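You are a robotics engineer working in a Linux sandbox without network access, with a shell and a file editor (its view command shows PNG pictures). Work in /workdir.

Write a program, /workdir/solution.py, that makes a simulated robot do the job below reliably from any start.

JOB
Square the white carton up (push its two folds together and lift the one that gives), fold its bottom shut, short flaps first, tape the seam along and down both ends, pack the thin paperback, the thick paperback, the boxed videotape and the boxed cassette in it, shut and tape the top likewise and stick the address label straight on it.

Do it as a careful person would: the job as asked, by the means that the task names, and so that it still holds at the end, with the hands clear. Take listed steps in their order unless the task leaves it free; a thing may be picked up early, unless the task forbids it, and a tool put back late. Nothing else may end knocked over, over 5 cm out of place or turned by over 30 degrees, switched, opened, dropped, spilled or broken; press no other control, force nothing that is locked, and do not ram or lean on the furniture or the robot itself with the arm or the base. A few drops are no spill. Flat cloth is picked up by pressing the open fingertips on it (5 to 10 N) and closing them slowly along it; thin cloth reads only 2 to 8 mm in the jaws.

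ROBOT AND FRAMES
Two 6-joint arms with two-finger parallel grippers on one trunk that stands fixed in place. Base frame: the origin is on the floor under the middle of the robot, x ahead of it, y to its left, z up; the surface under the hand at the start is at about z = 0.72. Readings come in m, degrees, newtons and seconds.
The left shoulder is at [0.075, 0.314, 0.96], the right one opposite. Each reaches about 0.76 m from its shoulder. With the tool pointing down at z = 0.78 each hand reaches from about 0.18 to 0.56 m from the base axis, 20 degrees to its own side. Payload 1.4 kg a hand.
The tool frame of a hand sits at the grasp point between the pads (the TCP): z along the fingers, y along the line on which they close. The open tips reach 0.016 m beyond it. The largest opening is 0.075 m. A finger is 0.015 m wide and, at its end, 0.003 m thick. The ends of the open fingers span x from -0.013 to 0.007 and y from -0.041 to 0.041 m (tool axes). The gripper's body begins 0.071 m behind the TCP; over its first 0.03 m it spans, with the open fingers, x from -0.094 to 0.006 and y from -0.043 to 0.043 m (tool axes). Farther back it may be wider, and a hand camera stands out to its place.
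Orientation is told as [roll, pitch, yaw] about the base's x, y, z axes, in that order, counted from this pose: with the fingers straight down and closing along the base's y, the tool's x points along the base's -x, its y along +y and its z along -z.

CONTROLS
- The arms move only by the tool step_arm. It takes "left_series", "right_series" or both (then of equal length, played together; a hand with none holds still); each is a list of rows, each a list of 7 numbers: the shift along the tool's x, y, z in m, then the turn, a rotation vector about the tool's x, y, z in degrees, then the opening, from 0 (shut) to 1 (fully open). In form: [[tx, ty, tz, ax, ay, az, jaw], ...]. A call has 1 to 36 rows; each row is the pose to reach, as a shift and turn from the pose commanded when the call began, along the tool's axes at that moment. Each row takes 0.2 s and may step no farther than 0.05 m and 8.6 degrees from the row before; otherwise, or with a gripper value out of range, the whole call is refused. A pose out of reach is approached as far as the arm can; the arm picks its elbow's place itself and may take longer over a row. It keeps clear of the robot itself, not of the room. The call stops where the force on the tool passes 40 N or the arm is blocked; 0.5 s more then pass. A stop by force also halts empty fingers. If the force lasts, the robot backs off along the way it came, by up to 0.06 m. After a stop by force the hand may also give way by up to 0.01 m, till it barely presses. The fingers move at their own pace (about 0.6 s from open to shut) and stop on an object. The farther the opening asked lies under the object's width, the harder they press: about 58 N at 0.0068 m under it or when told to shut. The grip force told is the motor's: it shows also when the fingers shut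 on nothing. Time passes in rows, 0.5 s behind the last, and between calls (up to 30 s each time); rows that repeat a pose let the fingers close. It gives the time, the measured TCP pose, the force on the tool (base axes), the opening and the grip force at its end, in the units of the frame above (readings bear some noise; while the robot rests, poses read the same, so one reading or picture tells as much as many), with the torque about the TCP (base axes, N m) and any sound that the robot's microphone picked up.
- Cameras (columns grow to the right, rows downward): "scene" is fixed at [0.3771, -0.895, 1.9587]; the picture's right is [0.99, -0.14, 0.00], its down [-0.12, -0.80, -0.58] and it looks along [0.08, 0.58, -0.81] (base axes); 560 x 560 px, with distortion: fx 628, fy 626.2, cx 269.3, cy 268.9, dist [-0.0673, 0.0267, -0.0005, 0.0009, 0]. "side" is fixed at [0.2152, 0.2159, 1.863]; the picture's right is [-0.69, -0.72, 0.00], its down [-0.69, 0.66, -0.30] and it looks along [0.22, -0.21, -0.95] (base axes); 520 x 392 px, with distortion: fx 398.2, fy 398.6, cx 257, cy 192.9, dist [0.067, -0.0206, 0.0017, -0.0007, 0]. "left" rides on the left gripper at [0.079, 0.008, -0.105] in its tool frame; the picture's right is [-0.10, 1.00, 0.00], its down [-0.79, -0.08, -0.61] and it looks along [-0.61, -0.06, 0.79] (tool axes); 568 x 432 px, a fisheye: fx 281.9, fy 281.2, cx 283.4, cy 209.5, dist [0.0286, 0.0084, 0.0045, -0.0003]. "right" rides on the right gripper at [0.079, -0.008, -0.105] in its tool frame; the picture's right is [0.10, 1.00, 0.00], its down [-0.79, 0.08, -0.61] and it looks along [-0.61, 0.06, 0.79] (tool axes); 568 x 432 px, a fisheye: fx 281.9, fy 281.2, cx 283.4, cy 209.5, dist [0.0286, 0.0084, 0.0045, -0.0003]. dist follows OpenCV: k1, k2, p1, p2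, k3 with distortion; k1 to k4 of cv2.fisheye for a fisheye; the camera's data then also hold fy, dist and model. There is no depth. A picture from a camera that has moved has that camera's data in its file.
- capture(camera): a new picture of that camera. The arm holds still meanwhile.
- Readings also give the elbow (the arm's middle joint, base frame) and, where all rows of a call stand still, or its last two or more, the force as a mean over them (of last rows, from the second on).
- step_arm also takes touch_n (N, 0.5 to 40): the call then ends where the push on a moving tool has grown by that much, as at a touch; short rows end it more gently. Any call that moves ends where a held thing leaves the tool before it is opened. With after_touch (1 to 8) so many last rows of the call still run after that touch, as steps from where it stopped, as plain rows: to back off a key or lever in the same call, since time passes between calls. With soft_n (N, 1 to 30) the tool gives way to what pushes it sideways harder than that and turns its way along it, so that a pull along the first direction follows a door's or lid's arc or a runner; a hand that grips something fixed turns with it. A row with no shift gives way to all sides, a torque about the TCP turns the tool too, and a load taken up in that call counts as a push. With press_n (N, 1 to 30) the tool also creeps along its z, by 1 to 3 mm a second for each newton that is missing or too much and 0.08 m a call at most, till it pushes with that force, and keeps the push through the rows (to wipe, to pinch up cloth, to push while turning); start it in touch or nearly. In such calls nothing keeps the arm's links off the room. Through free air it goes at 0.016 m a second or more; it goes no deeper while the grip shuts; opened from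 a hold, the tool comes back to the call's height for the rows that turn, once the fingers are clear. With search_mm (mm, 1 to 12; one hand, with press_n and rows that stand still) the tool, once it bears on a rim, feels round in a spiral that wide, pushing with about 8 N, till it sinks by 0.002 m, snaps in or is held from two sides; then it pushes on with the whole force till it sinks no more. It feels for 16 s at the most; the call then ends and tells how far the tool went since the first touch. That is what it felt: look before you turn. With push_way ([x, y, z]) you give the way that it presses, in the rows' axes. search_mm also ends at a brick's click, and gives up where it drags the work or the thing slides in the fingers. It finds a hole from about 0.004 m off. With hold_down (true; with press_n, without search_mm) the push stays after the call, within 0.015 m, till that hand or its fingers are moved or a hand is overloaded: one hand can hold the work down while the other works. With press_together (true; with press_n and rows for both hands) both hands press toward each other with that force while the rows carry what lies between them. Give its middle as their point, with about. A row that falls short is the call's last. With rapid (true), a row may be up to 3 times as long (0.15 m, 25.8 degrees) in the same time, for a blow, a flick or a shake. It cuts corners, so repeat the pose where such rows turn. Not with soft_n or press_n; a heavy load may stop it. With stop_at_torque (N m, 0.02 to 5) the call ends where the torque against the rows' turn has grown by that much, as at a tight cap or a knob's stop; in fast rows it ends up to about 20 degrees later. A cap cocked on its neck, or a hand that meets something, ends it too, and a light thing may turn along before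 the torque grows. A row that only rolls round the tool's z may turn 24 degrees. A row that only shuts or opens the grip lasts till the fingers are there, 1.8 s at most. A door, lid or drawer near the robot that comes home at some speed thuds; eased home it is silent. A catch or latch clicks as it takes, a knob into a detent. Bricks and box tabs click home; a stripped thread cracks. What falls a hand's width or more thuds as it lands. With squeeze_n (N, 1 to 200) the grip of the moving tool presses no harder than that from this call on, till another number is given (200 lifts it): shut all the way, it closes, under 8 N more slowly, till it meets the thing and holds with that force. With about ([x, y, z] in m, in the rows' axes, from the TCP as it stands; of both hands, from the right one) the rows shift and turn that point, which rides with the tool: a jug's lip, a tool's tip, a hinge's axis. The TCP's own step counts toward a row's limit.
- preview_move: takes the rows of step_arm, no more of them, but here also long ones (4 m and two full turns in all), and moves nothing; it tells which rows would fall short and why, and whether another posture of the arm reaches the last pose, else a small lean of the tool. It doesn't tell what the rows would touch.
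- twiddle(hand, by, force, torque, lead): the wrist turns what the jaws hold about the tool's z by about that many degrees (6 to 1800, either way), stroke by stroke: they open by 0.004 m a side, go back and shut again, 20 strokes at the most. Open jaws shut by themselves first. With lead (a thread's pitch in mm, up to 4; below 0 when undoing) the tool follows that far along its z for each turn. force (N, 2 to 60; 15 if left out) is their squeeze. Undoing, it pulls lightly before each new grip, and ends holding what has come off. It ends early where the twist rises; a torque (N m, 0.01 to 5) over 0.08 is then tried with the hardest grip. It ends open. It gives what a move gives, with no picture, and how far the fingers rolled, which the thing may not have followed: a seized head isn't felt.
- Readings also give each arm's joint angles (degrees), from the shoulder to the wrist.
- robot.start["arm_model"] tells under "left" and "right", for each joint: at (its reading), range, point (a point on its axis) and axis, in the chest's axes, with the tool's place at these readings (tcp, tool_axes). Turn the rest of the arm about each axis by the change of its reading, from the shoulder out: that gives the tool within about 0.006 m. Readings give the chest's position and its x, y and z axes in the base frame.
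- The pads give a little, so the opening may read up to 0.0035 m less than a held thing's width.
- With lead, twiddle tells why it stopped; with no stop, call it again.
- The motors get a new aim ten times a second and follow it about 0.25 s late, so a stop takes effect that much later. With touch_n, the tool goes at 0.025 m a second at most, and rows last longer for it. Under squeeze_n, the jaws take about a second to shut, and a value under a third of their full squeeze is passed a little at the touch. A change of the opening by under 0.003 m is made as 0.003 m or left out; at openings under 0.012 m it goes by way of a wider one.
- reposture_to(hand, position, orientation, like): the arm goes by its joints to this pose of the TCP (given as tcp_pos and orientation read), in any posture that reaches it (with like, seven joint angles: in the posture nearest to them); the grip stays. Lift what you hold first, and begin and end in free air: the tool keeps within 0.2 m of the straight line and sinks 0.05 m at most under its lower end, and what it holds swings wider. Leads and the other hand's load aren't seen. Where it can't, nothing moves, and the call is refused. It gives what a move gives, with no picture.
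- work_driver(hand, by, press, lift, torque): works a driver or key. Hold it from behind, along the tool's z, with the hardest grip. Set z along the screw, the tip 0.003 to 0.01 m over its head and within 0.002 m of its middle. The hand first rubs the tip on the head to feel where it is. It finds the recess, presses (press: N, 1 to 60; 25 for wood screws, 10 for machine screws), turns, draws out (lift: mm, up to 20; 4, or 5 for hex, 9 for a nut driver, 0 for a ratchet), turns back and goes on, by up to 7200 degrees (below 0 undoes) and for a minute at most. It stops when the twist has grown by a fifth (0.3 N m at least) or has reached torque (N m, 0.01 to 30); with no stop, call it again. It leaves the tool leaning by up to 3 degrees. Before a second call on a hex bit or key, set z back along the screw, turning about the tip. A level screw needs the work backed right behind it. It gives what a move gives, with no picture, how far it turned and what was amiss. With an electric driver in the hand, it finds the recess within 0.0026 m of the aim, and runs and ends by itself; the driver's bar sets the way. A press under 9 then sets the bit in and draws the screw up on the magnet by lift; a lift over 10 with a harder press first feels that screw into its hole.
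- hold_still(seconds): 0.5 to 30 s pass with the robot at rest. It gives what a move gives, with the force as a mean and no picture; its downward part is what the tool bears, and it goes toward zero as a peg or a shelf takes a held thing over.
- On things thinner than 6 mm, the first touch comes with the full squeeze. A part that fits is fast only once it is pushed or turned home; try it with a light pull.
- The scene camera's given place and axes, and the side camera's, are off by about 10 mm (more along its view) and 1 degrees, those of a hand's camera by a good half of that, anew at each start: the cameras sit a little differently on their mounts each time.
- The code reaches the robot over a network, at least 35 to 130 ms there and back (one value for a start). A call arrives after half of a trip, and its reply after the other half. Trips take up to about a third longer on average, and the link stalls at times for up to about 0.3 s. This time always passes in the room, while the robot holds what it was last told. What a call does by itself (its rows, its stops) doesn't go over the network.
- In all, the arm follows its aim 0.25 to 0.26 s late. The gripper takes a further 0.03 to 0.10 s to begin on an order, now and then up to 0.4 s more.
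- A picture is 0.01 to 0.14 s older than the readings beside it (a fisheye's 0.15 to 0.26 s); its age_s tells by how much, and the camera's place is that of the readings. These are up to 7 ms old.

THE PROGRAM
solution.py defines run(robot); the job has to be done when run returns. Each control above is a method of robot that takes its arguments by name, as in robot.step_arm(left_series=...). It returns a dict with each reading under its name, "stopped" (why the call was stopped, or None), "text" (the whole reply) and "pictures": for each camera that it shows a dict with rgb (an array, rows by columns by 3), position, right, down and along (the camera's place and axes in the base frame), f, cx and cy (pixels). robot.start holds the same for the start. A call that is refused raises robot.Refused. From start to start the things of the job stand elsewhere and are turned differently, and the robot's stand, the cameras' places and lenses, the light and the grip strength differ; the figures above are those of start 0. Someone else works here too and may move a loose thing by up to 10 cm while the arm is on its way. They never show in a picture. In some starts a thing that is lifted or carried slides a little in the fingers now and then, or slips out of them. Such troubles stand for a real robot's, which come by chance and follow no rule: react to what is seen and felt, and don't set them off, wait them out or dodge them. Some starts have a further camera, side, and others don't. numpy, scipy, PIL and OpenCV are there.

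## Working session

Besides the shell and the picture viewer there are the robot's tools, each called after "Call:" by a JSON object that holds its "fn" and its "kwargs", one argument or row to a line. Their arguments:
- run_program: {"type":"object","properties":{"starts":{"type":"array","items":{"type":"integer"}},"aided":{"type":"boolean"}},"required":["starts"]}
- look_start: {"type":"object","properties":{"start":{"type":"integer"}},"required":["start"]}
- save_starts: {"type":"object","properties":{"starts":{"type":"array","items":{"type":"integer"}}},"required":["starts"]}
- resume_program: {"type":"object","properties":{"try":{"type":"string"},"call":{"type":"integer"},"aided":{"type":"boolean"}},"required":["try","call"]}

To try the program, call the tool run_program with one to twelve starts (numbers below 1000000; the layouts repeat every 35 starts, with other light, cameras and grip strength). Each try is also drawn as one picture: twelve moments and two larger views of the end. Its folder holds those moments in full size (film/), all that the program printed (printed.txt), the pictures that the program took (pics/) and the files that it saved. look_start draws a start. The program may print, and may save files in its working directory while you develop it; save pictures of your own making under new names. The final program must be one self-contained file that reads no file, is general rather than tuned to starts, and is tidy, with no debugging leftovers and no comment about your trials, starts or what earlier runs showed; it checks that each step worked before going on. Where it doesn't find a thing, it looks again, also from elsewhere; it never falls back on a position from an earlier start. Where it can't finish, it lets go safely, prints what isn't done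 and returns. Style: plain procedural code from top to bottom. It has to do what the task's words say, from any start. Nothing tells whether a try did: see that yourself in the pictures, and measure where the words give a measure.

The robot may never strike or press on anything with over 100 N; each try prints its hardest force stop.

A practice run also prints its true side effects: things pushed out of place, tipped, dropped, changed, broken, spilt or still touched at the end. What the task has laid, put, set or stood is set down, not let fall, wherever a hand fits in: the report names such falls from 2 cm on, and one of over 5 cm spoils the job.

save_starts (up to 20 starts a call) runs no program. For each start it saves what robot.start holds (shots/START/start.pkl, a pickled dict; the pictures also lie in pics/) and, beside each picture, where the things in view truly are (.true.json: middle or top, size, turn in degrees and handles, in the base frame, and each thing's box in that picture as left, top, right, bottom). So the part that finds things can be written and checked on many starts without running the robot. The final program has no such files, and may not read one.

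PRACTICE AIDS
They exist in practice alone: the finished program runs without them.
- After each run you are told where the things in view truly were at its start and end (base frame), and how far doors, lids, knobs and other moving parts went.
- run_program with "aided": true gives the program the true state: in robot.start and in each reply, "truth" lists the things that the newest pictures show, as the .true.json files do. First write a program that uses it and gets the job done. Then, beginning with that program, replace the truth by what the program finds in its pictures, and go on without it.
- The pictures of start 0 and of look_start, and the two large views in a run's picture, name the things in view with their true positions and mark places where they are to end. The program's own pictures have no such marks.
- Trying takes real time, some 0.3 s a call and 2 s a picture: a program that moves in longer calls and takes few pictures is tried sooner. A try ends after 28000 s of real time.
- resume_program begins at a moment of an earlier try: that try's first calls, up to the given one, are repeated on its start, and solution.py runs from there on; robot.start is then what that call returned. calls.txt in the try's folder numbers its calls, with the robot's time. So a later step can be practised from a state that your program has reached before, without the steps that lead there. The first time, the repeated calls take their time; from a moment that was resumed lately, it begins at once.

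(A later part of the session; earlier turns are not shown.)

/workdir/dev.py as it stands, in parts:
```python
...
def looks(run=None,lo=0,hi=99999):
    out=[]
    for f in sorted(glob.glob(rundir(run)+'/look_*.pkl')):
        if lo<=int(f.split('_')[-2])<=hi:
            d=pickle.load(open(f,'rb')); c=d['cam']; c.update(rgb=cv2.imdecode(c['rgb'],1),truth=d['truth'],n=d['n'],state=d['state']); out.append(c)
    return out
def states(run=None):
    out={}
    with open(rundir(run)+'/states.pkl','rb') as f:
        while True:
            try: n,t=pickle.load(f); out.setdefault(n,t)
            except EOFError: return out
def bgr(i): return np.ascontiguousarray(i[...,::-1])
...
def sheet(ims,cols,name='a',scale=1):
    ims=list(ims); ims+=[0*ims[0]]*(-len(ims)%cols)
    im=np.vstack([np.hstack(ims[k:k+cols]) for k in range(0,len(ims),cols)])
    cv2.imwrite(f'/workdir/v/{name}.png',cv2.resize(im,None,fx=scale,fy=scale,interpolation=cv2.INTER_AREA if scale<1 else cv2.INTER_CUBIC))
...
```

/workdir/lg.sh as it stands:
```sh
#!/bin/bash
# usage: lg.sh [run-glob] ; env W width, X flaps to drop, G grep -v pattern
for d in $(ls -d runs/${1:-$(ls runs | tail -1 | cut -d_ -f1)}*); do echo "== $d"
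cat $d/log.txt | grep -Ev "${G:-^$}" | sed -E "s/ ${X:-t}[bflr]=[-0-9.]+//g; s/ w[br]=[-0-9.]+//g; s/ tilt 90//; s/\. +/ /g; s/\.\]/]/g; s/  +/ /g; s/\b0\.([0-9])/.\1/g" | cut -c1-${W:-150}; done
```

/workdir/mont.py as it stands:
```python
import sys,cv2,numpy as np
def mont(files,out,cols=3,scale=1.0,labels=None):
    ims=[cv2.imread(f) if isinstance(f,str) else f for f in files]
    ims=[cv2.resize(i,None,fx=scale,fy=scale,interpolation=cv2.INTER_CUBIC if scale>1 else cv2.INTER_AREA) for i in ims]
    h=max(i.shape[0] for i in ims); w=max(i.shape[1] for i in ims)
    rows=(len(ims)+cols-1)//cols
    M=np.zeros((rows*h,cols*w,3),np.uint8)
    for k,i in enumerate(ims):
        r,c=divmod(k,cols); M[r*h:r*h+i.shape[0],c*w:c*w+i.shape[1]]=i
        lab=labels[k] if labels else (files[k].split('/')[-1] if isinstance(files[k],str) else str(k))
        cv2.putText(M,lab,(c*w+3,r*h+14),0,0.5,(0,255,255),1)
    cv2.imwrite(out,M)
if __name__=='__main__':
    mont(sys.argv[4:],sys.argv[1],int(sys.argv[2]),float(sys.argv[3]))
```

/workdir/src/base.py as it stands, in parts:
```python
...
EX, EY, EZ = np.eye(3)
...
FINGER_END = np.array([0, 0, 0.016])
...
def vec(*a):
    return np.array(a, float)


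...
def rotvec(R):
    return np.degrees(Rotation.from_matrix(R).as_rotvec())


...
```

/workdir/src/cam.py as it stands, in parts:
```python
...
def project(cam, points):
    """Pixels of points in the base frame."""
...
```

```bash
cd /workdir && cat src/base.py src/move.py
```

```text
import functools
import math
import re
import numpy as np
import cv2
from scipy.spatial.transform import Rotation

HANDS = ("left", "right")
DOWN = np.diag([-1.0, 1.0, -1.0])
EX, EY, EZ = np.eye(3)
TABLE = 0.72
FINGER_END = np.array([0, 0, 0.016])
S = {}


class Trouble(Exception):
    """A step that can't be done."""


class Again(Trouble):
    """A step that has to be begun anew."""


class Dropped(Again):
    """A thing has slipped out of the fingers."""


def vec(*a):
    return np.array(a, float)


def unit(v):
    v = np.asarray(v, float)
    return v / np.linalg.norm(v)


def sind(a):
    return math.sin(math.radians(a))


def cosd(a):
    return math.cos(math.radians(a))


def heading(v):
    return math.degrees(math.atan2(v[1], v[0]))


def wrapped(angle, period=360):
    return (angle + period / 2) % period - period / 2


def rot(axis, deg):
    return turned(unit(axis) * deg)


def rotvec(R):
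    return np.degrees(Rotation.from_matrix(R).as_rotvec())


def turned(degrees):
    """The rotation that a rotation vector stands for."""
    return cv2.Rodrigues(np.radians(degrees))[0]


def square(M):
    """The rotation nearest to M."""
    U, _, V = np.linalg.svd(M)
    return U @ V


def axes(z, x=None, y=None):
    """Tool axes from the fingers' direction and a wish for the tool's x or y."""
    z = unit(z)
    if x is not None:
        y = unit(np.cross(z, x))
    else:
        y = unit(np.asarray(y, float) - z * np.dot(y, z))
    return np.column_stack([np.cross(y, z), y, z])


# ---------------------------------------------------------------- arm model

JOINTS = [0, 1, 3, 4, 5, 6]
UPRIGHT = vec(0, 0, 90, 0, 90, 0)
SOFT = np.degrees(1 / vec(250, 320, 300, 17, 14, 8))    # degrees by which a motor yields to 1 N m
FLEX = vec(0.07, 0.05, 0.08, 0.28, 0.7, 0.8)            # degrees by which a link then bends, unseen by the motor


def chain(points, dirs, angles, p, R):
    """Turns a tool pose and the joints themselves about the joints, from the shoulder out."""
    T, t, new_points, new_dirs = np.eye(3), np.zeros(3), [], []
    for a, c, d in zip(dirs, points, np.radians(angles)):
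        new_points.append(T @ c + t)
        new_dirs.append(T @ a)
        J = cv2.Rodrigues(a * d)[0]
        t = t + T @ (c - J @ c)
        T = T @ J
    return T @ p + t, T @ R, np.array(new_points), np.array(new_dirs)


def load_arms(start):
    chest, A = np.array(start["chest position"]), np.array(start["chest axes"]).T
    for h in HANDS:
        m = start["arm_model"][h]
        rest = chain(chest + np.array(m["point"])[JOINTS] @ A.T, [unit(A @ m["axis"][j]) for j in JOINTS],
                     UPRIGHT - np.array(m["at"])[JOINTS], chest + A @ m["tcp"], square(A @ np.array(m["tool_axes"]).T))
        S[h] = dict(rest=rest, shoulder=rest[2][0], range=np.array(m["range"])[JOINTS], offset=np.zeros(6),
                    base=(np.zeros(3), np.eye(3)))


def forward(h, q):
    """TCP, tool axes, joint points and joint axes at the joint angles q."""
    p, R, points, dirs = S[h]["rest"]
    p, R, points, dirs = chain(points, dirs, q - UPRIGHT, p, R)
    t, T = S[h]["base"]
    return T @ p + t, T @ R, points @ T.T + t, dirs @ T.T


def solve(h, p, R):
    """Joint angles for poses, and the least room (degrees) left to a joint's limit; below 0 if out of reach."""
    tcp, R0, pts, dirs = S[h]["rest"]
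    t, T = S[h]["base"]
    p, R = (p - t) @ T, T.T @ R
    side = dirs[0, 2]
    wrist = vec(pts[4, 0], pts[4, 1], pts[5, 2])
    W = p + R @ (R0.T @ (wrist - tcp)) - pts[0]
    psi = np.arctan2(W[..., 1], W[..., 0])
    M = R @ R0.T
    c, s = np.cos(psi)[..., None], np.sin(psi)[..., None]
    r0, r1, r2 = c * M[..., 0, :] + s * M[..., 1, :], c * M[..., 1, :] - s * M[..., 0, :], M[..., 2, :]
    pitch, yaw = np.arctan2(-r2[..., 0], r0[..., 0]), np.arcsin(np.clip(r1[..., 0], -1, 1))
    roll = np.arctan2(-r1[..., 2], r1[..., 1])
    link = wrist[0] - pts[3, 0]
    x = np.hypot(W[..., 0], W[..., 1]) - link * np.cos(pitch) - (pts[1, 0] - pts[0, 0])
    z = W[..., 2] + link * np.sin(pitch) - (pts[1, 2] - pts[0, 2])
    upper, fore = pts[2, 2] - pts[1, 2], (pts[3] - pts[2])[[0, 2]]
    lower = np.linalg.norm(fore)
    cos = (x * x + z * z - upper ** 2 - lower ** 2) / (2 * upper * lower)
    bend = np.arccos(np.clip(cos, -1, 1))
    q2 = np.arctan2(x, z) - np.arctan2(lower * np.sin(bend), upper + lower * np.cos(bend))
    q3 = bend + math.atan2(fore[1], fore[0])
    q = np.degrees(np.stack([side * psi, q2, q3, pitch - q2 - q3 + math.pi / 2, math.pi / 2 - side * yaw, side * roll], -1))
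    low, high = S[h]["range"].T + S[h]["offset"]
    room = np.minimum(np.minimum(q - low, high - q).min(-1), np.degrees(bend) - 20)
    return q, np.where(cos > 1, -20 - 100 * (cos - 1), room)


def droop(h, q):
    """Degrees by which the links bend under their own weight."""
    p, R, points, dirs = forward(h, q)
    torque = np.zeros(6)
    for k, weight, at in ((2, 10, points[1:3].mean(0)), (3, 9, points[2:4].mean(0)), (4, 4, points[4]), (5, 4, points[5]),
                          (6, 7, p + R @ vec(-0.03, 0, -0.09))):
        torque[:k] -= weight * (dirs[:k, 0] * (at[1] - points[:k, 1]) - dirs[:k, 1] * (at[0] - points[:k, 0]))
    return FLEX * torque


def give(h, q, force, at):
    """Degrees by which the joints give way while the hand pushes with a force at a point."""
    _, _, points, dirs = forward(h, q)
    return np.cross(dirs, at - points) @ force * (SOFT + FLEX)


# ---------------------------------------------------------------- room for a hand

def line(a, b, n, radius):
    t = np.arange(n)[:, None] / (n - 1)
    return np.append(a, radius) * (1 - t) + np.append(b, radius) * t


@functools.lru_cache(None)
def hand_balls(jaw):
    """Balls (x, y, z, radius) in the tool frame that outline the fingers and the palm."""
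    w, parts = jaw * 0.0375, []
    for s in (-1, 1):
        for x0, x1, x2 in ((0.007, 0.007, 0.005), (0.001, -0.013, -0.035), (-0.005, -0.033, -0.075)):
            parts += [line((x0, s * (w + 0.0023), 0.016), (x1, s * (w + 0.009), -0.014), 4, 0),
                      line((x1, s * (w + 0.009), -0.014), (x2, s * (w + 0.028), -0.06), 5, 0),
                      line((x0, s * w, 0.016), (x2, s * w, -0.06), 5, 0)]
    return np.vstack(parts + [line((-0.088, y, -0.08), (-0.008, y, -0.08), 5, 0.016) for y in (-0.03, 0, 0.03)])


WRIST = np.vstack([line((-0.044, 0, -0.11), (-0.044, 0, -0.19), 4, 0.032), line((0, 0, -0.124), (0.07, 0, -0.122), 6, 0.007),
                   [(0.086, 0, -0.118, 0.022)]])


def arm_balls(h, p, R, jaw, q=None):
    """Balls in the base frame that outline the hand, what it holds, and last the wrist and the arm."""
    balls = np.vstack([hand_balls(round(jaw, 1))] + S[h]["load"] + [WRIST])
    _, _, points, dirs = forward(h, solve(h, p, R)[0] if q is None else q)
    wrist, up = p + R @ vec(-0.044, 0, -0.166), dirs[4] * S[h]["rest"][3][4, 2]
    return np.vstack([np.c_[p + balls[:, :3] @ R.T, balls[:, 3]], line(wrist + 0.05 * up, wrist + 0.08 * up, 2, 0.045),
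                      line(points[3], wrist + 0.06 * up, 3, 0.04), line(points[2], points[3], 7, 0.042),
                      line(points[1], points[2], 7, 0.042)])


def box(centre, size, R=np.eye(3)):
    return np.asarray(centre, float), np.asarray(size, float) / 2, R


def gap(balls, boxes):
    """The least distance from balls to boxes; below 0 where they overlap."""
    if not boxes:
        return 1.0
    centre, half, R = (np.array(part) for part in zip(*boxes))
    q = np.abs((balls[:, :3] - centre[:, None]) @ R) - half[:, None]
    return (np.sqrt((np.maximum(q, 0) ** 2).sum(2)) + np.minimum(q.max(2), 0) - balls[:, 3]).min()


def between(a, b):
    """The least distance between two sets of balls."""
    return (np.linalg.norm(a[:, None, :3] - b[None, :, :3], axis=2) - a[:, None, 3] - b[None, :, 3]).min()


# ---------------------------------------------------------------- moving

def note(r):
    """Keeps a reply, and where the hands truly are."""
    S["last"] = r
    for h in HANDS:
        m = S[h]
        m["read"] = np.array(r[h + "_joint angles"])[JOINTS]
        m["width"], m["force"] = r[h + "_width"], np.array(r[h + "_wrist_force"])
        m["lag"] = m.get("sent", m["read"]) - m["read"]
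        place(h)
    return r


def place(h):
    m = S[h]
    m["q"] = m["read"] + m["offset"] + droop(h, m["read"]) - FLEX / SOFT * m["lag"]
    m["p"], m["R"] = forward(h, m["q"])[:2]


def stay(h):
    """Follows the robot when it makes the pose that it has reached its command."""
    m = S[h]
    m["sent"] = m["read"]
    m["aim"] = forward(h, m["read"] + m["offset"] + droop(h, m["read"]))[:2]


def renew(h):
    """Makes the pose that a hand has reached its command, so that the command is known again."""
    r = S["last"]
    try:
        r = S["robot"].reposture_to(hand=h, position=r[h + "_tcp_pos"], orientation=r[h + "_orientation"], like=r[h + "_joint angles"])
    except S["robot"].Refused:
        return
    stay(h)
    note(r)
    S[h]["unsure"] = False


def begin(robot):
    S["robot"] = robot
    S["room"] = {"table": [box((0.6, 0, TABLE - 0.05), (0.75, 2, 0.1))], "trunk": [box((-0.035, 0, 0.665), (0.41, 0.92, 0.41))]}
    S["fixed"] = [name for name in robot.start["pictures"] if name not in HANDS]
    S.update({name: {} for name in S["fixed"]})
    load_arms(robot.start)
    note(robot.start)
    for h in HANDS:
        stay(h)
        S[h].update(jaw=min(1.0, S[h]["width"] / 0.075), load=[], weight=None, unsure=False)


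def blend(a, b, t):
    return a[0] + t * (b[0] - a[0]), a[1] @ Rotation.from_rotvec(t * Rotation.from_matrix(a[1].T @ b[1]).as_rotvec()).as_matrix()


def within_reach(h, p, R, margin=4.0):
    """The axes R, rolled and pitched as little as needed for the arm to reach p."""
    q, room = solve(h, p, R)
    if room >= margin:
        return R
    low, high = S[h]["range"][5] + S[h]["offset"][5]
    q[5] = np.clip(q[5], low + margin, high - margin)
    R = forward(h, q)[1]
    pitches = np.arange(-70, 71)
    across = unit(np.cross(EZ, p - S[h]["shoulder"]))
    choices = Rotation.from_rotvec(np.radians(pitches)[:, None] * across).as_matrix() @ R
    return choices[np.argmax(np.minimum(solve(h, p, choices)[1], margin) - 0.1 * np.abs(pitches))]


def play(tracks, **options):
    """Runs rows of true (position, axes, jaw) for one or both hands."""
    for k in range(0, len(next(iter(tracks.values()))), 36):
        series = {}
        for h, track in tracks.items():
            m = S[h]
            p0, R0 = forward(h, m["sent"])[:2]
            series[h + "_series"] = []
            for p, R, m["jaw"] in track[k:k + 36]:
                q = solve(h, p, R)[0]
                m["sent"], m["aim"] = q - m["offset"] - droop(h, q), (p, R)
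                if m["weight"]:
                    m["sent"] = m["sent"] + give(h, q, m["weight"][0] * EZ, p + R @ m["weight"][1])
                p, R = forward(h, m["sent"])[:2]
                series[h + "_series"].append(np.r_[R0.T @ (p - p0), rotvec(R0.T @ R), m["jaw"]].tolist())
        r = S["robot"].step_arm(**series, **options)
        if not r["stopped"] and "out of reach" in r["text"]:
            r["stopped"] = "out of reach"
        for h in (HANDS if "passed its limit" in r["stopped"] else tracks) if r["stopped"] else ():
            S[h]["read"] = np.array(r[h + "_joint angles"])[JOINTS]
            stay(h)
        note(r)
        for h in HANDS:
            S[h]["unsure"] |= bool(r["stopped"]) and "passed its limit" not in r["stopped"]
            if S[h]["load"] and (S[h]["width"] < 0.008 or f"({h} hand): the held thing left" in (r["stopped"] or "")):
                S[h].update(load=[], weight=None)
                raise Dropped(f"the {h} hand lost what it held")
        if r["stopped"]:
            done = k + int(re.search(r"row (\d+)|$", r["stopped"])[1] or 36)
            if "left the tool" in r["stopped"] and done < len(track):
                return go(**{h: track[done:] for h, track in tracks.items()}, **options)
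            break
    return r


def rows(ways, step, turn):
    """Cuts lists of way points, one list for each hand, into rows that are short enough."""
    now = {h: (*S[h]["aim"], S[h]["jaw"]) for h in ways}
    tracks = {h: [] for h in ways}
    for k in range(max(len(w) for w in ways.values())):
        to = {}
        for h, w in ways.items():
            given = (tuple(w[k]) + (None, None))[:3] if k < len(w) else (None, None, None)
            to[h] = tuple(old if new is None else new for old, new in zip(now[h], given))
        n = max(max(1, math.ceil(np.linalg.norm(to[h][0] - now[h][0]) / step - 1e-6),
                    math.ceil(np.linalg.norm(rotvec(now[h][1].T @ to[h][1])) / turn - 1e-6)) for h in ways)
        for h in ways:
            tracks[h] += [(*blend(now[h], to[h], (i + 1) / n), to[h][2]) for i in range(n)]
        now = to
    return tracks


def go(left=None, right=None, step=0.03, turn=7.0, rest=0, **options):
    """Moves through lists of way points (position, axes, jaw); None keeps a part as it is."""
    ways = {h: w if isinstance(w, list) else [w] for h, w in (("left", left), ("right", right)) if w is not None}
    tracks = {h: [(p, within_reach(h, p, R), jaw) for p, R, jaw in track] for h, track in rows(ways, step, turn).items()}
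    return play({h: track + track[-1:] * rest for h, track in rows(tracks, 0.047, 8.1).items()}, **options)


def other(h):
    return HANDS[1 - HANDS.index(h)]


def obstacles(*without):
    return [b for name, boxes in S["room"].items() if name not in without for b in boxes]


def route(h, goal, margin=0.025):
    """Way points to a pose along straight lines of the joints, with a detour where something is in the way."""
    jaw, boxes = max(S[h]["jaw"], goal[2]), obstacles()
    fellow = arm_balls(other(h), *S[other(h)]["aim"], S[other(h)]["jaw"])[::2]

    def clearance(q):
        balls = arm_balls(h, *forward(h, q)[:2], jaw, q)
        return min(gap(balls, boxes), between(balls[::2], fellow) - 0.02)

    def joints(p, R, up=0.0, back=0.0):
        p = p + up * EZ + back * unit((S[h]["shoulder"] - p) * vec(1, 1, 0))
        low, high = S[h]["range"].T + S[h]["offset"]
        return np.clip(solve(h, p, within_reach(h, p, R, 8))[0], low + 5, high - 5)

    a, b = S[h]["aim"], (goal[0], within_reach(h, *goal[:2]))
    qa, qb = solve(h, *a)[0], solve(h, *b)[0]
    ca, cb = min(margin, clearance(qa)), min(margin, clearance(qb))
    detours = [[]]
    for up, back in ((0.04, 0), (0.08, 0), (0.08, 0.06), (0.13, 0.03), (0.13, 0.1), (0.2, 0.06), (0.2, 0.14), (0.27, 0.1)):
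        ua, ub = joints(*a, up, back * 0.5), joints(*b, up, back * 0.5)
        detours += [[ub], [ua], [ua, ub], [ua, joints(*blend(a, b, 0.5), up * 1.3, back), ub]]
    best = (-1.0, None)
    for via in detours:
        stops = [qa] + via + [qb]
        path = np.vstack([np.linspace(p, q, 2 + int(np.abs(q - p).max() / 5))[1:] for p, q in zip(stops, stops[1:])])
        worst = 0.0
        for i in np.random.default_rng(0).permutation(len(path)):
            need = min(margin, ca + 0.0006 * np.abs(path[i] - qa).max(), cb + 0.0006 * np.abs(path[i] - qb).max())
            worst = min(worst, clearance(path[i]) - need)
            if worst < best[0]:
                break
        if worst > best[0]:
            best = (worst, path)
        if worst > -0.002:
            break
    return [forward(h, q)[:2] + (goal[2],) for q in best[1][:-1]] + [b + (goal[2],)]


def travel(h, goal, **options):
    return go(**{h: route(h, goal)}, step=0.045, turn=8.0, **options)


def finger(p, R, jaw, side=0):
    """The way point that puts the outer corner of one finger's end (side 1 or -1), or the point between both, at p."""
    return np.asarray(p) - R @ vec(0.001, side * (jaw * 0.0375 + 0.0023), 0.016), R, jaw


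def finger_now(h, side=0):
    return S[h]["p"] + S[h]["R"] @ vec(0.001, side * (S[h]["width"] / 2 + 0.0023), 0.016)


def moved(way, shift, jaw=None):
    return way[0] + shift, way[1], way[2] if jaw is None else jaw


def ease(h, ways, *without):
    """How well a hand can take way points: the least of its room in the joints (3 mm a degree) and its gap to things."""
    least, boxes = 1.0, obstacles(*without)
    for p, R, jaw in ways:
        q, room = solve(h, p, R)
        if room < 0:
            return room / 1000
        least = min(least, room / 300, gap(arm_balls(h, p, R, jaw, q), boxes))
    return least


def leaning(h, way, force, at=None):
    """The way point to command so that the hand stays at `way` while it pushes with `force` at the point `at`."""
    p, R = way[:2]
    q = solve(h, p, within_reach(h, p, R))[0]
    p0, R0 = forward(h, q)[:2]
    p1, R1 = forward(h, q + give(h, q, force, p + R @ FINGER_END if at is None else at))[:2]
    return (p + p1 - p0, R1 @ R0.T @ R) + tuple(way[2:])


def settle(most=0.025, times=2, **ways):
    """Commands beyond way points by what the soft arms lack, till the fingertips are there; after overshooting, by less."""
    lacked, gain = dict.fromkeys(ways, np.zeros(3)), dict.fromkeys(ways, 0.9)
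    for _ in range(times):
        moves = {}
        for h, (p, R, jaw) in ways.items():
            lack = p + R @ FINGER_END - S[h]["p"] - S[h]["R"] @ FINGER_END
            gain[h] *= 0.5 if lack @ lacked[h] < -0.4 * lacked[h] @ lacked[h] else 1
            beyond, lacked[h] = S[h]["aim"][0] + gain[h] * lack - p, lack
            if np.linalg.norm(lack) > 0.0025:
                moves[h] = (p + beyond * min(1.0, most / np.linalg.norm(beyond)), S[h]["aim"][1], jaw)
        if not moves or S["last"]["stopped"]:
            return
        go(**moves, step=0.003)


def reach_to(h, way, times=3, step=0.015):
    """Goes to a way point from near by, commanding beyond it by what the hand lacks."""
    m = S[h]
    lack = m["aim"][0] - m["p"] + (m["aim"][1] - m["R"]) @ FINGER_END
    go(**{h: moved(way, lack * vec(0.8, 0.8, 0))}, step=step, rest=1)
    settle(times=times, **{h: way})


def let_go(h, jaw, *shifts):
    """Opens a hand where it is, and draws it away."""
    S[h].update(load=[], weight=None)
    p, R = S[h]["aim"]
    go(**{h: [(p, R)] + [(p, R, jaw)] * 3 + [(p + shift,) for shift in shifts]}, step=0.02)


def withdraw():
    """Lets the hands go slack and lifts them off whatever they touch."""
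    for h in HANDS:
        go(**{h: (S[h]["p"], S[h]["R"])}, step=0.02)
        if not S[h]["load"]:
            let_go(h, min(1.0, S[h]["width"] / 0.075 + 0.25), 0.03 * (EZ - S[h]["R"][:, 2]))


def search(merit, starts, spread, tries=120):
    """The numbers near one of the starts that have the most merit, and that merit."""
    dice = np.random.default_rng(1)
    best = sorted(((merit(vec(*x)), vec(*x)) for x in starts), key=lambda b: -b[0])[:3]
    for k in range(tries):
        i = k % len(best) if k < 0.6 * tries else int(np.argmax([b[0] for b in best]))
        x = best[i][1] + dice.normal(size=len(spread)) * spread * (1.1 - k / tries) * (dice.random(len(spread)) < 0.7)
        best[i] = max(best[i], (merit(x), x), key=lambda b: b[0])
    return max(best, key=lambda b: b[0])[::-1]
```

```bash
cd /workdir && cat src/cam.py src/see.py src/things.py; W=220 ./lg.sh 096
```

```text
# ---------------------------------------------------------------- cameras

def camera(name, pic):
    """A picture with its lens and its place."""
    return dict(name=name, rgb=np.asarray(pic["rgb"]), at=np.array(pic["position"], float),
                R=square(np.column_stack([pic["right"], pic["down"], pic["along"]])),
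                f=vec(pic["f"], pic.get("fy", pic["f"])), c=vec(pic["cx"], pic["cy"]),
                dist=np.array(pic["dist"], float))


def project(cam, points):
    """Pixels of points in the base frame."""
    P, k = (np.asarray(points, float) - cam["at"]) @ cam["R"], cam["dist"]
    if cam["name"] in HANDS:
        side = np.maximum(np.hypot(P[..., 0], P[..., 1]), 1e-9)
        angle = np.arctan2(side, P[..., 2])
        s = np.minimum(angle * angle, 2.0)
        xy = P[..., :2] * (angle * (1 + s * (k[0] + s * (k[1] + s * (k[2] + s * k[3])))) / side)[..., None]
    else:
        x, y = (P[..., i] / np.maximum(P[..., 2], 0.01) for i in (0, 1))
        s = np.minimum(x * x + y * y, 1.0)
        g = 1 + s * (k[0] + s * (k[1] + s * k[4]))
        xy = np.stack([x * g + 2 * k[2] * x * y + k[3] * (s + 2 * x * x), y * g + k[2] * (s + 2 * y * y) + 2 * k[3] * x * y], -1)
    return xy * cam["f"] + cam["c"]


def rays(cam, pixels):
    """The lines of sight through pixels, in the camera's axes."""
    K = np.array([[cam["f"][0], 0, cam["c"][0]], [0, cam["f"][1], cam["c"][1]], [0, 0, 1]])
    lens = cv2.fisheye if cam["name"] in HANDS else cv2
    xy = lens.undistortPoints(np.asarray(pixels, float).reshape(-1, 1, 2), K, cam["dist"])[:, 0]
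    d = np.c_[xy, np.ones(len(xy))]
    return d / np.linalg.norm(d, axis=1, keepdims=True)


def sample(cam, image, pixels):
    """An image's values at a table of pixels, and where these are in view and not hidden."""
    u, v = pixels[..., 0].astype(np.float32), pixels[..., 1].astype(np.float32)
    hidden = cv2.remap(cam["hidden"], u, v, cv2.INTER_LINEAR, borderValue=255)
    return cv2.remap(image, u, v, cv2.INTER_LINEAR), hidden == 0


def shadow(cam, balls, grow):
    """The mask of the pixels that balls hide."""
    mask = np.zeros(cam["rgb"].shape[:2], np.uint8)
    far = np.linalg.norm(balls[:, :3] - cam["at"], axis=1)
    for (u, v), d, r in zip(project(cam, balls[:, :3]), far, balls[:, 3] + grow):
        if d > r + 0.01:
            cv2.circle(mask, (int(u), int(v)), int(cam["f"][0] * r / d), 255, -1)
    return mask


def look(name):
    """A new picture, with the camera's true place and the mask of what the robot itself hides."""
    cam = camera(name, S["robot"].capture(camera=name)["pictures"][name])
    if name in HANDS:
        cam["q"] = S[name]["q"]
    if "mount" in S[name]:
        p, R = (S[name]["p"], S[name]["R"]) if name in HANDS else (np.zeros(3), np.eye(3))
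        cam["at"], cam["R"] = p + R @ S[name]["mount"][0], R @ S[name]["mount"][1]
    cam["hidden"] = np.zeros(cam["rgb"].shape[:2], np.uint8)
    for h in HANDS:
        m = S[h]
        balls = arm_balls(h, m["p"], m["R"], m["width"] / 0.075, m["q"])
        if h == name:
            cam["hidden"] |= shadow(cam, balls[:len(hand_balls(1.0))], 0.008)
        else:
            cam["hidden"] |= shadow(cam, balls, 0.015)
    return cam


def unmasked(cam):
    return dict(cam, hidden=0 * cam["hidden"])


# ---------------------------------------------------------------- finding flat shapes

def paint(cam, kind):
    """How pale, light, blue, warm or red the pixels of a picture are."""
    if kind not in cam:
        r, g, b = np.log(cam["rgb"].astype(np.float32) + 8).transpose(2, 0, 1)
        cam.update(pale=np.minimum(r, np.minimum(g, b)), light=(r + g) / 2, blue=b - (r + g) / 2, warm=r - b, red=r - g)
    return cam[kind]


def from_above(cams, kind, points):
    """The pictures laid over each other at a table of points; nearer cameras count more."""
    total, weights = 0.0, 1e-9
    for cam in cams:
        values, seen = sample(cam, paint(cam, kind), project(cam, points))
        weight = seen / ((points - cam["at"]) ** 2).sum(2) ** 1.5
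        total, weights = total + values * weight, weights + weight
    return (total / weights).astype(np.float32), np.float32(weights > 1e-6)


def oblong(x, y, length, width):
    return vec(x, y) + vec([1, 1], [-1, 1], [-1, -1], [1, -1]) * vec(length, width) / 2


def disc(x, y, radius):
    return np.array([(x + radius * cosd(a), y + radius * sind(a)) for a in range(0, 360, 15)])


def contrast_at(cams, shapes, centre, reach, yaws, pixel):
    """The place and turn at which shapes (height, paint, weight, outline) stand out most, and how much."""
    n, k = round(reach / pixel), round(max(np.linalg.norm(s[3], axis=1).max() for s in shapes) / pixel) + 6
    steps = np.arange(-n - k, n + k + 1) * pixel
    score = np.zeros((len(yaws), 2 * n + 1, 2 * n + 1))
    for z, kind, weight, outline in shapes:
        values, seen = from_above(cams, kind, vec(*centre[:2], z) + steps[:, None, None] * EX + steps[:, None] * EY)
        around = cv2.GaussianBlur(values, (0, 0), 2) / np.maximum(cv2.GaussianBlur(seen, (0, 0), 2), 1e-3)
        detail = np.clip((values - around) * seen, -0.2, 0.2)
        for i, yaw in enumerate(yaws):
            corners = (outline @ rot(EZ, yaw)[:2, :2].T / pixel + k + 0.375)[:, ::-1]
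            mask = cv2.fillConvexPoly(np.zeros((8 * k + 4, 8 * k + 4), np.uint8), np.int32(np.round(corners * 64)), 1, shift=4)
            mask = cv2.resize(np.float32(mask), (2 * k + 1, 2 * k + 1), interpolation=cv2.INTER_AREA)
            edge = mask - cv2.GaussianBlur(mask, (0, 0), 2)
            score[i] += weight * cv2.matchTemplate(detail, edge / (edge * edge).sum(), cv2.TM_CCORR)
    i, x, y = np.unravel_index(score.argmax(), score.shape)
    return vec(centre[0] + (x - n) * pixel, centre[1] + (y - n) * pixel, TABLE), float(yaws[i]), float(score.max())


def find(cams, shapes, centre, reach, yaw=0, turn=180):
    """Searches coarsely and then finely; gives the place on the table, the turn and the contrast."""
    at, yaw, _ = contrast_at(cams, shapes, centre, reach, yaw + np.arange(-turn, turn + 1, 3), 0.004)
    at, yaw, _ = contrast_at(cams, shapes, at, 0.008, yaw + np.arange(-3, 3.1, 0.75), 0.002)
    return contrast_at(cams, shapes, at, 0.003, yaw + np.arange(-1, 1.1, 0.25), 0.001)


FLAT = [(0.73, "pale", 1.0, oblong(0, 0, 0.374, 0.276))] + [(0.73, "pale", -0.15, oblong(-0.035, y, 0.006, 0.07)) for y in (-0.1, 0.1)]
GUN = [(0.782, "warm", 0.3, disc(0.129, 0.027, 0.053)), (0.784, "blue", 0.3, disc(0.129, 0.027, 0.036)),
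       (0.765, "blue", 1.0, oblong(0, 0, 0.122, 0.026))]
LABEL = [(0.803, "pale", 1.0, oblong(0, 0, 0.114, 0.076))]
ITEMS = {"thin paperback": dict(size=(0.176, 0.02, 0.108), slot=-0.084, paint=("pale", -1.0), weight=2.0, depth=0.022, lane=(-0.02, -0.03, 0.008, -0.002, 0)),
         "thick paperback": dict(size=(0.178, 0.03, 0.11), slot=-0.028, paint=("blue", 1.0), weight=3.0, depth=0.022, lane=(0.012, -0.03, 0.008, -0.002, 0)),
         "boxed videotape": dict(size=(0.19, 0.027, 0.105), slot=0.031, paint=("pale", 0.7), weight=2.5, depth=0.022, lane=(0.018, -0.008, 0.008, -0.002, 0)),
         "boxed cassette": dict(size=(0.109, 0.017, 0.07), slot=0.084, paint=("red", 1.0), weight=0.8, depth=0.015, lane=(0.04, 0.051, 0.045, 0.012, 12))}
RACK_FLOOR = 0.728


def spine(name, y=0.0):
    item = ITEMS[name]
    return (RACK_FLOOR + item["size"][2], *item["paint"], oblong(0, y, *item["size"][:2]))


def lettering(cam, name, pose, reach=0):
    """The fine detail on an item's spine and so many millimetres round it, and where that is in view."""
    size = ITEMS[name]["size"]
    xs, ys = (np.arange(-n, n + 1) / 1000 for n in (int(500 * s) - 1 + reach for s in size[:2]))
    points = pose[0] + (xs[:, None, None] * EX + ys[:, None] * EY + size[2] / 2 * EZ) @ pose[1].T
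    values, seen = sample(cam, paint(cam, "light"), project(cam, points))
    seen = cv2.erode(np.float32(seen), np.ones((3, 3)))
    fine, broad = (cv2.GaussianBlur(values * seen, (0, 0), 1, sigmaY=s) / np.maximum(cv2.GaussianBlur(seen, (0, 0), 1, sigmaY=s), 1e-3) for s in (0.8, 4))
    return np.clip(fine - broad, -0.2, 0.2) * seen, seen


def recognise(cam, name, known, poses, reach):
    """The pose, shifted by up to reach millimetres, at which an item's spine looks most like its known lettering; and how much."""
    best = (poses[0], 0.0)
    for at, R in poses:
        detail, seen = lettering(cam, name, (at, R), reach)
        product, here, there = (cv2.matchTemplate(a, b, cv2.TM_CCORR) for a, b in (
            (detail, known[0]), (detail ** 2, known[1]), (seen, known[0] ** 2)))
        likeness = product / np.sqrt(np.maximum(here, 0.5) * np.maximum(there, 0.3 * (known[0] ** 2).sum()))
        i, j = np.unravel_index(likeness.argmax(), likeness.shape)
        best = max(best, ((at + R @ vec(i - reach, j - reach, 0) / 1000, R), float(likeness[i, j])), key=lambda b: b[1])
    return best


# ---------------------------------------------------------------- the things on the table

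BOARD = [(0.728, "warm", 1.0, oblong(0, 0, 0.34, 0.27)), (0.728, "warm", -1.0, oblong(0, 0, 0.326, 0.256))]
PLATE = [(RACK_FLOOR, "warm", 1.5, oblong(0, 0, 0.2, 0.205))]
RACK = PLATE + [spine(name, item["slot"]) for name, item in ITEMS.items()]
HANDLE = 0.757


def standing(spot, parts):
    """Boxes (x, y, length, width, top) that stand on the table round a spot (place, turn)."""
    R = rot(EZ, spot[1])
    return [box(spot[0] + R @ vec(x, y, (top - TABLE) / 2), (length, width, top - TABLE), R) for x, y, length, width, top in parts]


def put(name, spot):
    """Notes where a thing stands, and the room that it takes."""
    S[name] = spot[:2]
    if name in ITEMS:
        length, width, height = ITEMS[name]["size"]
        parts = [(0, 0, length, width, RACK_FLOOR + height)]
    else:
        parts = {"gun": [(0, 0, 0.124, 0.025, 0.77), (0.06, 0, 0.025, 0.07, 0.786), (0.129, 0.027, 0.106, 0.06, 0.786),
                         (0.129, 0.027, 0.06, 0.106, 0.786), (0.205, -0.018, 0.085, 0.06, 0.786)],
                 "label": [(0.026, 0, 0.12, 0.118, 0.803)], "board": [(0, 0, 0.34, 0.27, 0.728)],
                 "rack": [(0, 0, 0.205, 0.2, 0.75)]}[name]
    S["room"][name] = standing(spot, parts)
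    if name == "label":
        S["room"][name].append(box(spot[0] + 0.082 * EZ, (0.114, 0.076, 0.004), rot(EZ, spot[1])))


def beside(spot, x, y, z=0.0):
    return spot[0] + rot(EZ, spot[1]) @ vec(x, y, z)


def put_carton(c):
    S["carton"], S["room"]["carton"] = c, panels(c)


def table_limits(cams):
    """Notes the table's near edge, and walls off what stands behind the bare table."""
    xs, ys = np.arange(0.15, 0.95, 0.01), np.arange(-0.4, 0.41, 0.05)
    points = xs[:, None, None] * EX + ys[:, None] * EY + TABLE * EZ
    votes = np.zeros(points.shape[:2], np.float32)
    for cam in cams:
        if cam["name"] in HANDS:
            red, seen = sample(cam, cv2.blur(paint(cam, "red"), (3, 3)), project(cam, points))
            votes += seen & (red - S[cam["name"]]["cast"] @ vec(1, -1, 0) < -0.13)
    covered = np.abs((points - S["carton"]["at"]) @ S["carton"]["R"])
    bare = (votes >= 2) | ((covered[..., 0] < 0.19) & (covered[..., 2] < 0.14))
    bare = bare & np.roll(bare, 1, 0)
    far = np.where(bare.any(0), xs[::-1][bare[::-1].argmax(0)], 0.6)
    S["room"]["far"] = [box((x + 0.105, y, TABLE + 0.17), (0.2, 0.05, 0.34)) for x, y in zip(far, ys) if x < 0.85]
    S["edge"] = float(np.median(xs[(votes >= 2).argmax(0)][np.abs(ys) < 0.26]))


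def colour_casts(cams):
    """Takes each camera's idea of white from the flat carton."""
    c = S["carton"]
    points = c["at"] + np.stack(np.meshgrid(np.linspace(-0.15, 0.15, 8), [0.005], np.linspace(-0.1, 0.1, 8)), -1)[0] @ c["R"].T
    for name in {cam["name"] for cam in cams}:
        samples = [sample(cam, cam["rgb"], project(cam, points)) for cam in cams if cam["name"] == name]
        colours = np.log(np.vstack([values[seen] for values, seen in samples] + [[(200, 200, 200)]]) + 8.0)
        S[name]["cast"] = np.clip(np.median(colours - colours.mean(1, keepdims=True), 0), -0.12, 0.12)


def viewpoint(h, target, sideways=0, least=0.3):
    """A way point from which a hand's camera sees a target clear of the fingers."""
    azimuth = heading(target - S[h]["shoulder"]) + sideways
    best = (-1, None)
    for far in least + np.arange(0, 0.21, 0.04):
        for tilt in range(-20, 46, 5):
            R = rot(EZ, azimuth) @ rot(EY, -tilt) @ DOWN
            way = (target - R @ (far * unit((-0.35, 0, 0.94)) + S[h]["mount"][0]), R, 1.0)
            merit = min(ease(h, [way]), 0.03) - 0.01 * far - 1e-5 * tilt
            best = max(best, (merit, way), key=lambda b: b[0])
    return best[1]


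def view(h, target, sideways=0, least=0.3):
    travel(h, viewpoint(h, target, sideways, least), rest=1)
    return look(h)


def aside(*hands):
    """Takes hands to their own sides, from where their cameras see the middle of the table."""
    for h in hands:
        side = (1, -1)[h == "right"]
        travel(h, (vec(0.3, side * 0.2, 1.0), rot(EZ, -40 * side) @ rot(EY, -30) @ DOWN, S[h]["jaw"]))
        if S[h]["unsure"]:
            renew(h)


def pictures(*hands):
    """New pictures of the fixed cameras and of these hands' cameras."""
    return [look(name) for name in S["fixed"] + list(hands)]


SHAPES = {"flat carton": (FLAT, 0.07), "gun": (GUN, 0.045), "label": (LABEL, 0.15), "board": (BOARD, 0.045), "rack": (RACK, 0.11)}


def spot_of(name, cams, centre, reach, yaw=0, turn=180, hands=HANDS):
    """Where a thing is; if it doesn't stand out in the pictures, the hands look for it from other sides."""
    shapes, enough = SHAPES[name]
    for h, sideways in [(h, sideways) for sideways in (0, 30, -30) for h in hands] + [(None, 0)]:
        at, found, contrast = find(cams, shapes, centre, reach, yaw, turn)
        log("   find", name, at[:2].round(3), round(found, 1), round(contrast, 2))
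        if contrast > enough:
            return at, wrapped(found)
        if h:
            cams, reach = cams + [view(h, vec(*centre[:2], TABLE), sideways)], max(reach, 0.15)
    raise Trouble(f"the {name} is not found")


def has_moved(name, spot, cams, better=1.25):
    """Whether a thing stands out much better somewhere else than where it was."""
    here = contrast_at(cams, SHAPES[name][0], spot[0], 0.008, spot[1] + vec(-3, 0, 3), 0.004)[2]
    return contrast_at(cams, SHAPES[name][0], spot[0], 0.12, spot[1] + np.arange(-30, 31, 3), 0.004)[2] > better * here


def put_rack(spot):
    """Notes where the rack stands with the items that are still in it, and how it looks with them."""
    put("rack", spot)
    for name in S.setdefault("racked", list(ITEMS)):
        put(name, (beside(spot, 0, ITEMS[name]["slot"]), spot[1]))
    SHAPES["rack"] = PLATE + [spine(name, ITEMS[name]["slot"]) for name in S["racked"]], 0.05 + 0.025 * len(S["racked"])


def find_things():
    for _ in range(2):
        cams = survey()
        if calibrate(cams):
            break
    put_carton(lying(*spot_of("flat carton", cams, (0.5, 0.05), 0.3), 2))
    colour_casts(cams)
    table_limits(cams)
    put("board", spot_of("board", cams, (0.47, -0.36), 0.2, 0, 45, ["right"]))
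    put("gun", spot_of("gun", cams, S["board"][0], 0.2, hands=["right"]))
    put("label", spot_of("label", cams, S["board"][0], 0.2, S["board"][1], 90, ["right"]))
    put_rack(spot_of("rack", cams, (0.5, 0.35), 0.28, hands=["left"]))
== runs/096_start2
 bring 0 1.0
 carry [ .41 -.02 85.242 32.254 44.523 -2.382 31.654 30.186 -.29 ] .0175
 [squeezed] t=982.2 n=690 at [451 -21 781] az 129.0 sh 90 fl [90 94 90 84] seen .89 | err [-3 -1 -4] -.2 | b90 f90 l90 l90 r90
 l tip [117 -0 -72] err [ 27 -6 -20] rerr [-2 -8 0] F [12 -1 1] w .0
 r tip [-112 4 -74] err [-22 -1 -9] rerr [-1 6 -0] F [-11 -5 -1] w .0
 [carried] t=995.2 n=698 at [412 -18 782] az 87.9 sh 90 fl [90 94 90 88] seen .58 | b90 f90 l90 l90 r90
 bring 1 1.0
 find label [ .34 -.392] -.2 .68
 label (array([ .34 , -.392, .72 ]), -.25)
 A 702 [ 344 -394 803] yaw .0 tilt 0 [.076, .114, .0] [.802, .804] {}
 pinch 60 .007
 find label [ .344 -.393] .2 .65
 label (array([ .344, -.393, .72 ]), .25)
 A 713 [ 347 -395 803] yaw -1.0 tilt 1 [.076, .114, .0] [.803, .804] {}
 pinch 56 .007
 A 725 [ 326 -397 890] yaw -1.0 tilt 63 [.076, .114, .0] [.84, .941] {}
 find label [ .313 -.309] 1.2 .18
 label (array([ .313, -.309, .72 ]), 1.25)
 A 730 [ 319 -421 901] yaw 68.0 tilt 97 [.076, .114, .0] [.84, .961] {}
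 pinch 56 -.0004
 find label [ .265 -.208] .2 .18
 label (array([ .265, -.208, .72 ]), .25)
 A 741 [ 264 -340 728] yaw .0 tilt 180 [.076, .114, .0] [.727, .729] {}
 pinch 62 -.0114
 find label [ .259 -.242] .2 .34
 label (array([ .259, -.242, .72 ]), .25)
 A 750 [ 264 -340 728] yaw .0 tilt 180 [.076, .114, .0] [.727, .729] {}
 pinch 62 -.0001
```

```bash
cd /workdir && cat > /tmp/a.py <<'E'
exec(open('/workdir/dev.py').read())
T=states('096')
for n in sorted(T):
    if 703<=n<=729:
        s=T[n]; r=s['right']
        print(n, s['last'].get('time'), 'w',r['width'],'g',s['last'].get('right_grasp_force'),'tip',np.round(1000*(r['p']+r['R']@FINGER_END)),'aimtip',np.round(1000*(r['aim'][0]+r['aim'][1]@FINGER_END)),'rerr',np.round(rotvec(r['R']@r['aim'][1].T)),'F',r['force'], (s['last'].get('stopped') or '')[:60])
L=looks('096',700,730)
print([(c['n'],c['name']) for c in L])
E
python3 /tmp/a.py
```

```text
703 1003.8 w 0.0378 g 0.0 tip [ 264. -394.  814.] aimtip [ 267. -393.  814.] rerr [-1.  1.  1.] F [ 2.6 -2.1 -0.8] 
704 1003.8 w 0.0378 g 0.0 tip [ 264. -394.  814.] aimtip [ 267. -393.  814.] rerr [-1.  1.  1.] F [ 2.6 -2.1 -0.8] 
705 1003.8 w 0.0378 g 0.0 tip [ 264. -394.  814.] aimtip [ 267. -393.  814.] rerr [-1.  1.  1.] F [ 2.6 -2.1 -0.8] 
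706 1005.0 w 0.0378 g 0.0 tip [ 272. -393.  808.] aimtip [ 274. -391.  807.] rerr [-0.  1.  1.] F [-0.6 -0.4  3.9] 
707 1006.2 w 0.0378 g 0.0 tip [ 298. -392.  806.] aimtip [ 298. -392.  804.] rerr [0. 0. 1.] F [-3.   0.7  0.8] 
708 1007.8 w 0.0 g 41.1 tip [ 299. -393.  805.] aimtip [ 298. -392.  804.] rerr [0. 0. 1.] F [-0.1 -2.7 -1.4] 
709 1009.9 w 0.0381 g 0.1 tip [ 283. -402.  839.] aimtip [ 278. -392.  839.] rerr [-2. -1. -1.] F [ 1.2  1.  -2.5] 
710 1009.9 w 0.0381 g 0.1 tip [ 283. -402.  839.] aimtip [ 278. -392.  839.] rerr [-2. -1. -1.] F [ 1.2  1.  -2.5] 
711 1009.9 w 0.0381 g 0.1 tip [ 283. -402.  839.] aimtip [ 278. -392.  839.] rerr [-2. -1. -1.] F [ 1.2  1.  -2.5] 
712 1013.3 w 0.075 g 0.0 tip [ 325. -375.  953.] aimtip [ 322. -376.  952.] rerr [ 0. -1. -0.] F [-4.2  0.7 -2. ] 
713 1013.3 w 0.075 g 0.0 tip [ 325. -375.  953.] aimtip [ 322. -376.  952.] rerr [ 0. -1. -0.] F [-4.2  0.7 -2. ] 
714 1017.0 w 0.037 g 0.0 tip [ 270. -398.  816.] aimtip [ 271. -394.  814.] rerr [-0.  1.  1.] F [ 1.9 -1.8 -1.2] 
715 1017.0 w 0.037 g 0.0 tip [ 270. -398.  816.] aimtip [ 271. -394.  814.] rerr [-0.  1.  1.] F [ 1.9 -1.8 -1.2] 
716 1017.0 w 0.037 g 0.0 tip [ 270. -398.  816.] aimtip [ 271. -394.  814.] rerr [-0.  1.  1.] F [ 1.9 -1.8 -1.2] 
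717 1018.3 w 0.037 g 0.0 tip [ 277. -394.  810.] aimtip [ 277. -392.  807.] rerr [-0.  0.  1.] F [-0.5 -1.3  2.1] 
718 1019.2 w 0.037 g 0.1 tip [ 276. -393.  808.] aimtip [ 276. -392.  805.] rerr [-0.  0.  1.] F [-1.8 -0.9  2.5] 
719 1020.3 w 0.037 g 0.0 tip [ 302. -391.  805.] aimtip [ 303. -393.  804.] rerr [0. 0. 1.] F [-2.9  1.2  1.3] 
720 1021.1 w 0.037 g 0.0 tip [ 303. -394.  805.] aimtip [ 304. -396.  804.] rerr [0. 0. 1.] F [-2.2  2.4  1.7] 
721 1027.1 w 0.004 g 54.0 tip [ 298. -393.  801.] aimtip [ 304. -396.  804.] rerr [0. 2. 1.] F [-6.8 -0.6  5.6] 
722 1030.5 w 0.0 g 53.2 tip [ 304. -395.  934.] aimtip [ 301. -394.  934.] rerr [-0. -0.  0.] F [ 2.2  1.2 -3.4] 
723 1030.5 w 0.0 g 53.2 tip [ 304. -395.  934.] aimtip [ 301. -394.  934.] rerr [-0. -0.  0.] F [ 2.2  1.2 -3.4] 
724 1030.5 w 0.0 g 53.2 tip [ 304. -395.  934.] aimtip [ 301. -394.  934.] rerr [-0. -0.  0.] F [ 2.2  1.2 -3.4] 
725 1030.5 w 0.0 g 53.2 tip [ 304. -395.  934.] aimtip [ 301. -394.  934.] rerr [-0. -0.  0.] F [ 2.2  1.2 -3.4] 
726 1032.7 w 0.0381 g 0.0 tip [ 284. -400.  967.] aimtip [ 278. -394.  967.] rerr [-1. -0. -1.] F [ 1.3  0.9 -2.6] 
727 1032.7 w 0.0381 g 0.0 tip [ 284. -400.  967.] aimtip [ 278. -394.  967.] rerr [-1. -0. -1.] F [ 1.3  0.9 -2.6] 
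728 1032.7 w 0.0381 g 0.0 tip [ 284. -400.  967.] aimtip [ 278. -394.  967.] rerr [-1. -0. -1.] F [ 1.3  0.9 -2.6] 
729 1037.2 w 0.075 g 0.0 tip [ 331. -376.  952.] aimtip [ 326. -377.  952.] rerr [ 0. -0. -0.] F [-4.6  0.8 -1.7] 
[(700, 'side'), (702, 'right'), (704, 'scene'), (705, 'side'), (710, 'scene'), (711, 'side'), (713, 'right'), (715, 'scene'), (716, 'side'), (723, 'right'), (724, 'scene'), (725, 'side'), (727, 'scene'), (728, 'side'), (730, 'right')]
```

```bash
cd /workdir && rm -f v/a.png && cat > /tmp/a.py <<'E'
exec(open('/workdir/dev.py').read())
L={c['n']:c for c in looks('096',700,730)}
def crop(c,p,r,k):
    u,v=project(c,p).astype(int); im=bgr(c['rgb']); im=cv2.copyMakeBorder(im,r,r,r,r,0)
    return cv2.resize(im[v:v+2*r,u:u+2*r],(400,400),interpolation=cv2.INTER_CUBIC)
P=vec(.33,-.395,.81)
sheet([crop(L[702],P,110,2),crop(L[704],P,70,2),crop(L[715],P,70,2),crop(L[723],P+.06*EZ,170,2),crop(L[724],P+.05*EZ,70,2),crop(L[727],P+.05*EZ,70,2)],3)
E
python3 /tmp/a.py
```

```text
(no output)
```

View /workdir/v/a.png

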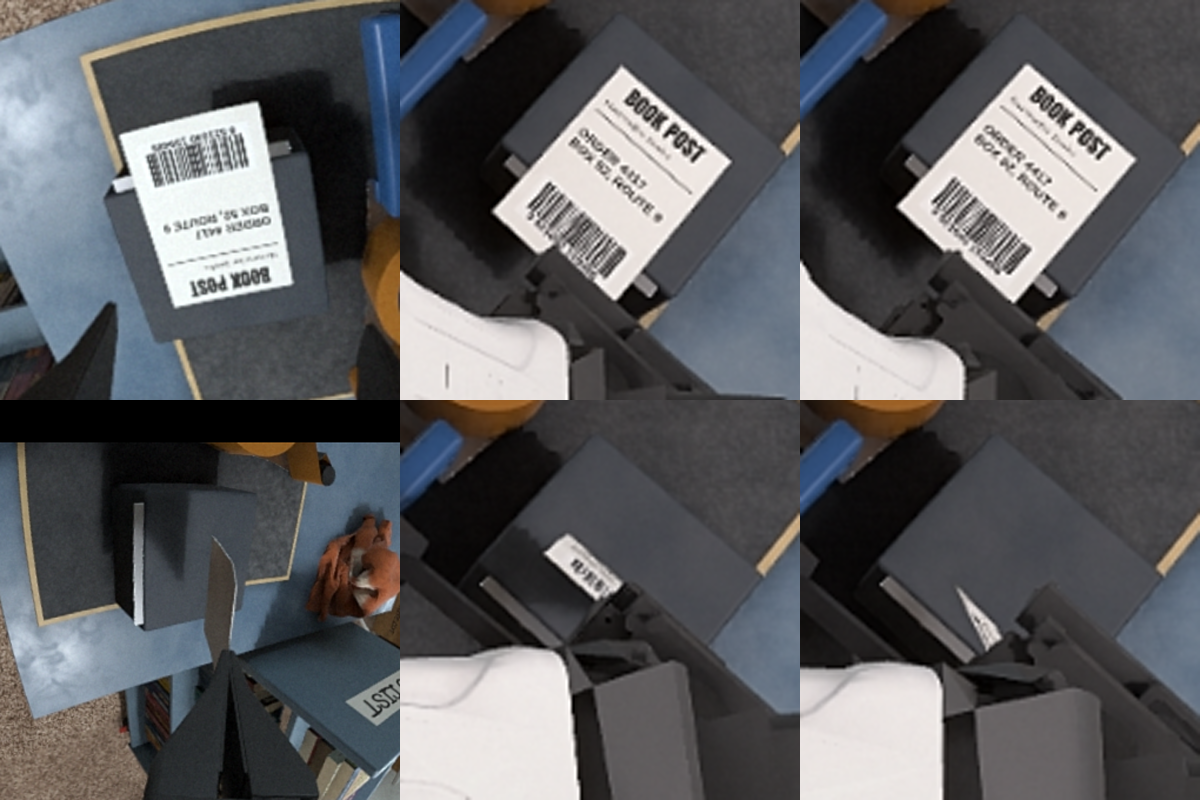

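```bash
cd /workdir && rm -f v/a.png && cat > /tmp/a.py <<'E'
exec(open('/workdir/dev.py').read())
def crop(c,p,r):
    u,v=project(c,p).astype(int); im=bgr(c['rgb']); im=cv2.copyMakeBorder(im,r,r,r,r,0)
    return cv2.resize(im[v:v+2*r,u:u+2*r],(400,400),interpolation=cv2.INTER_CUBIC)
ims=[]
for run in ('095_start0','095_start3','095_start6'):
    L=looks(run,660,900)
    for c in L:
        t=c['truth'].get('address label'); r=c['state']['right']
        if t and t['fresh'] and t['centre'][2]>0.83 and t['tilt']>8 and c['name'] in('left','right'):
            print(run,c['n'],c['name'],t['centre'],t['tilt'],t['foot_top_z'],r['p']+r['R']@FINGER_END)
            ims.append(crop(c,r['p']+r['R']@vec(0,0,0.06),110 if c['name']=='right' else 70))
sheet(ims[:6],3)
E
python3 /tmp/a.py
```

```text
095_start0 729 right [0.392, -0.489, 0.906] 43 [0.869, 0.944] [ 0.3529 -0.495   0.9363]
095_start0 735 left [0.403, -0.034, 0.932] 44 [0.894, 0.97] [ 0.3946 -0.0694  0.9627]
095_start3 722 right [0.411, -0.563, 0.907] 40 [0.873, 0.942] [ 0.371  -0.5625  0.9365]
095_start3 728 left [0.402, -0.009, 0.935] 43 [0.898, 0.971] [ 0.3889 -0.0401  0.964 ]
095_start6 761 right [0.373, -0.378, 0.906] 46 [0.866, 0.946] [ 0.3468 -0.3867  0.9383]
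095_start6 767 left [0.396, 0.014, 0.934] 44 [0.896, 0.971] [ 0.399  -0.0182  0.964 ]
```

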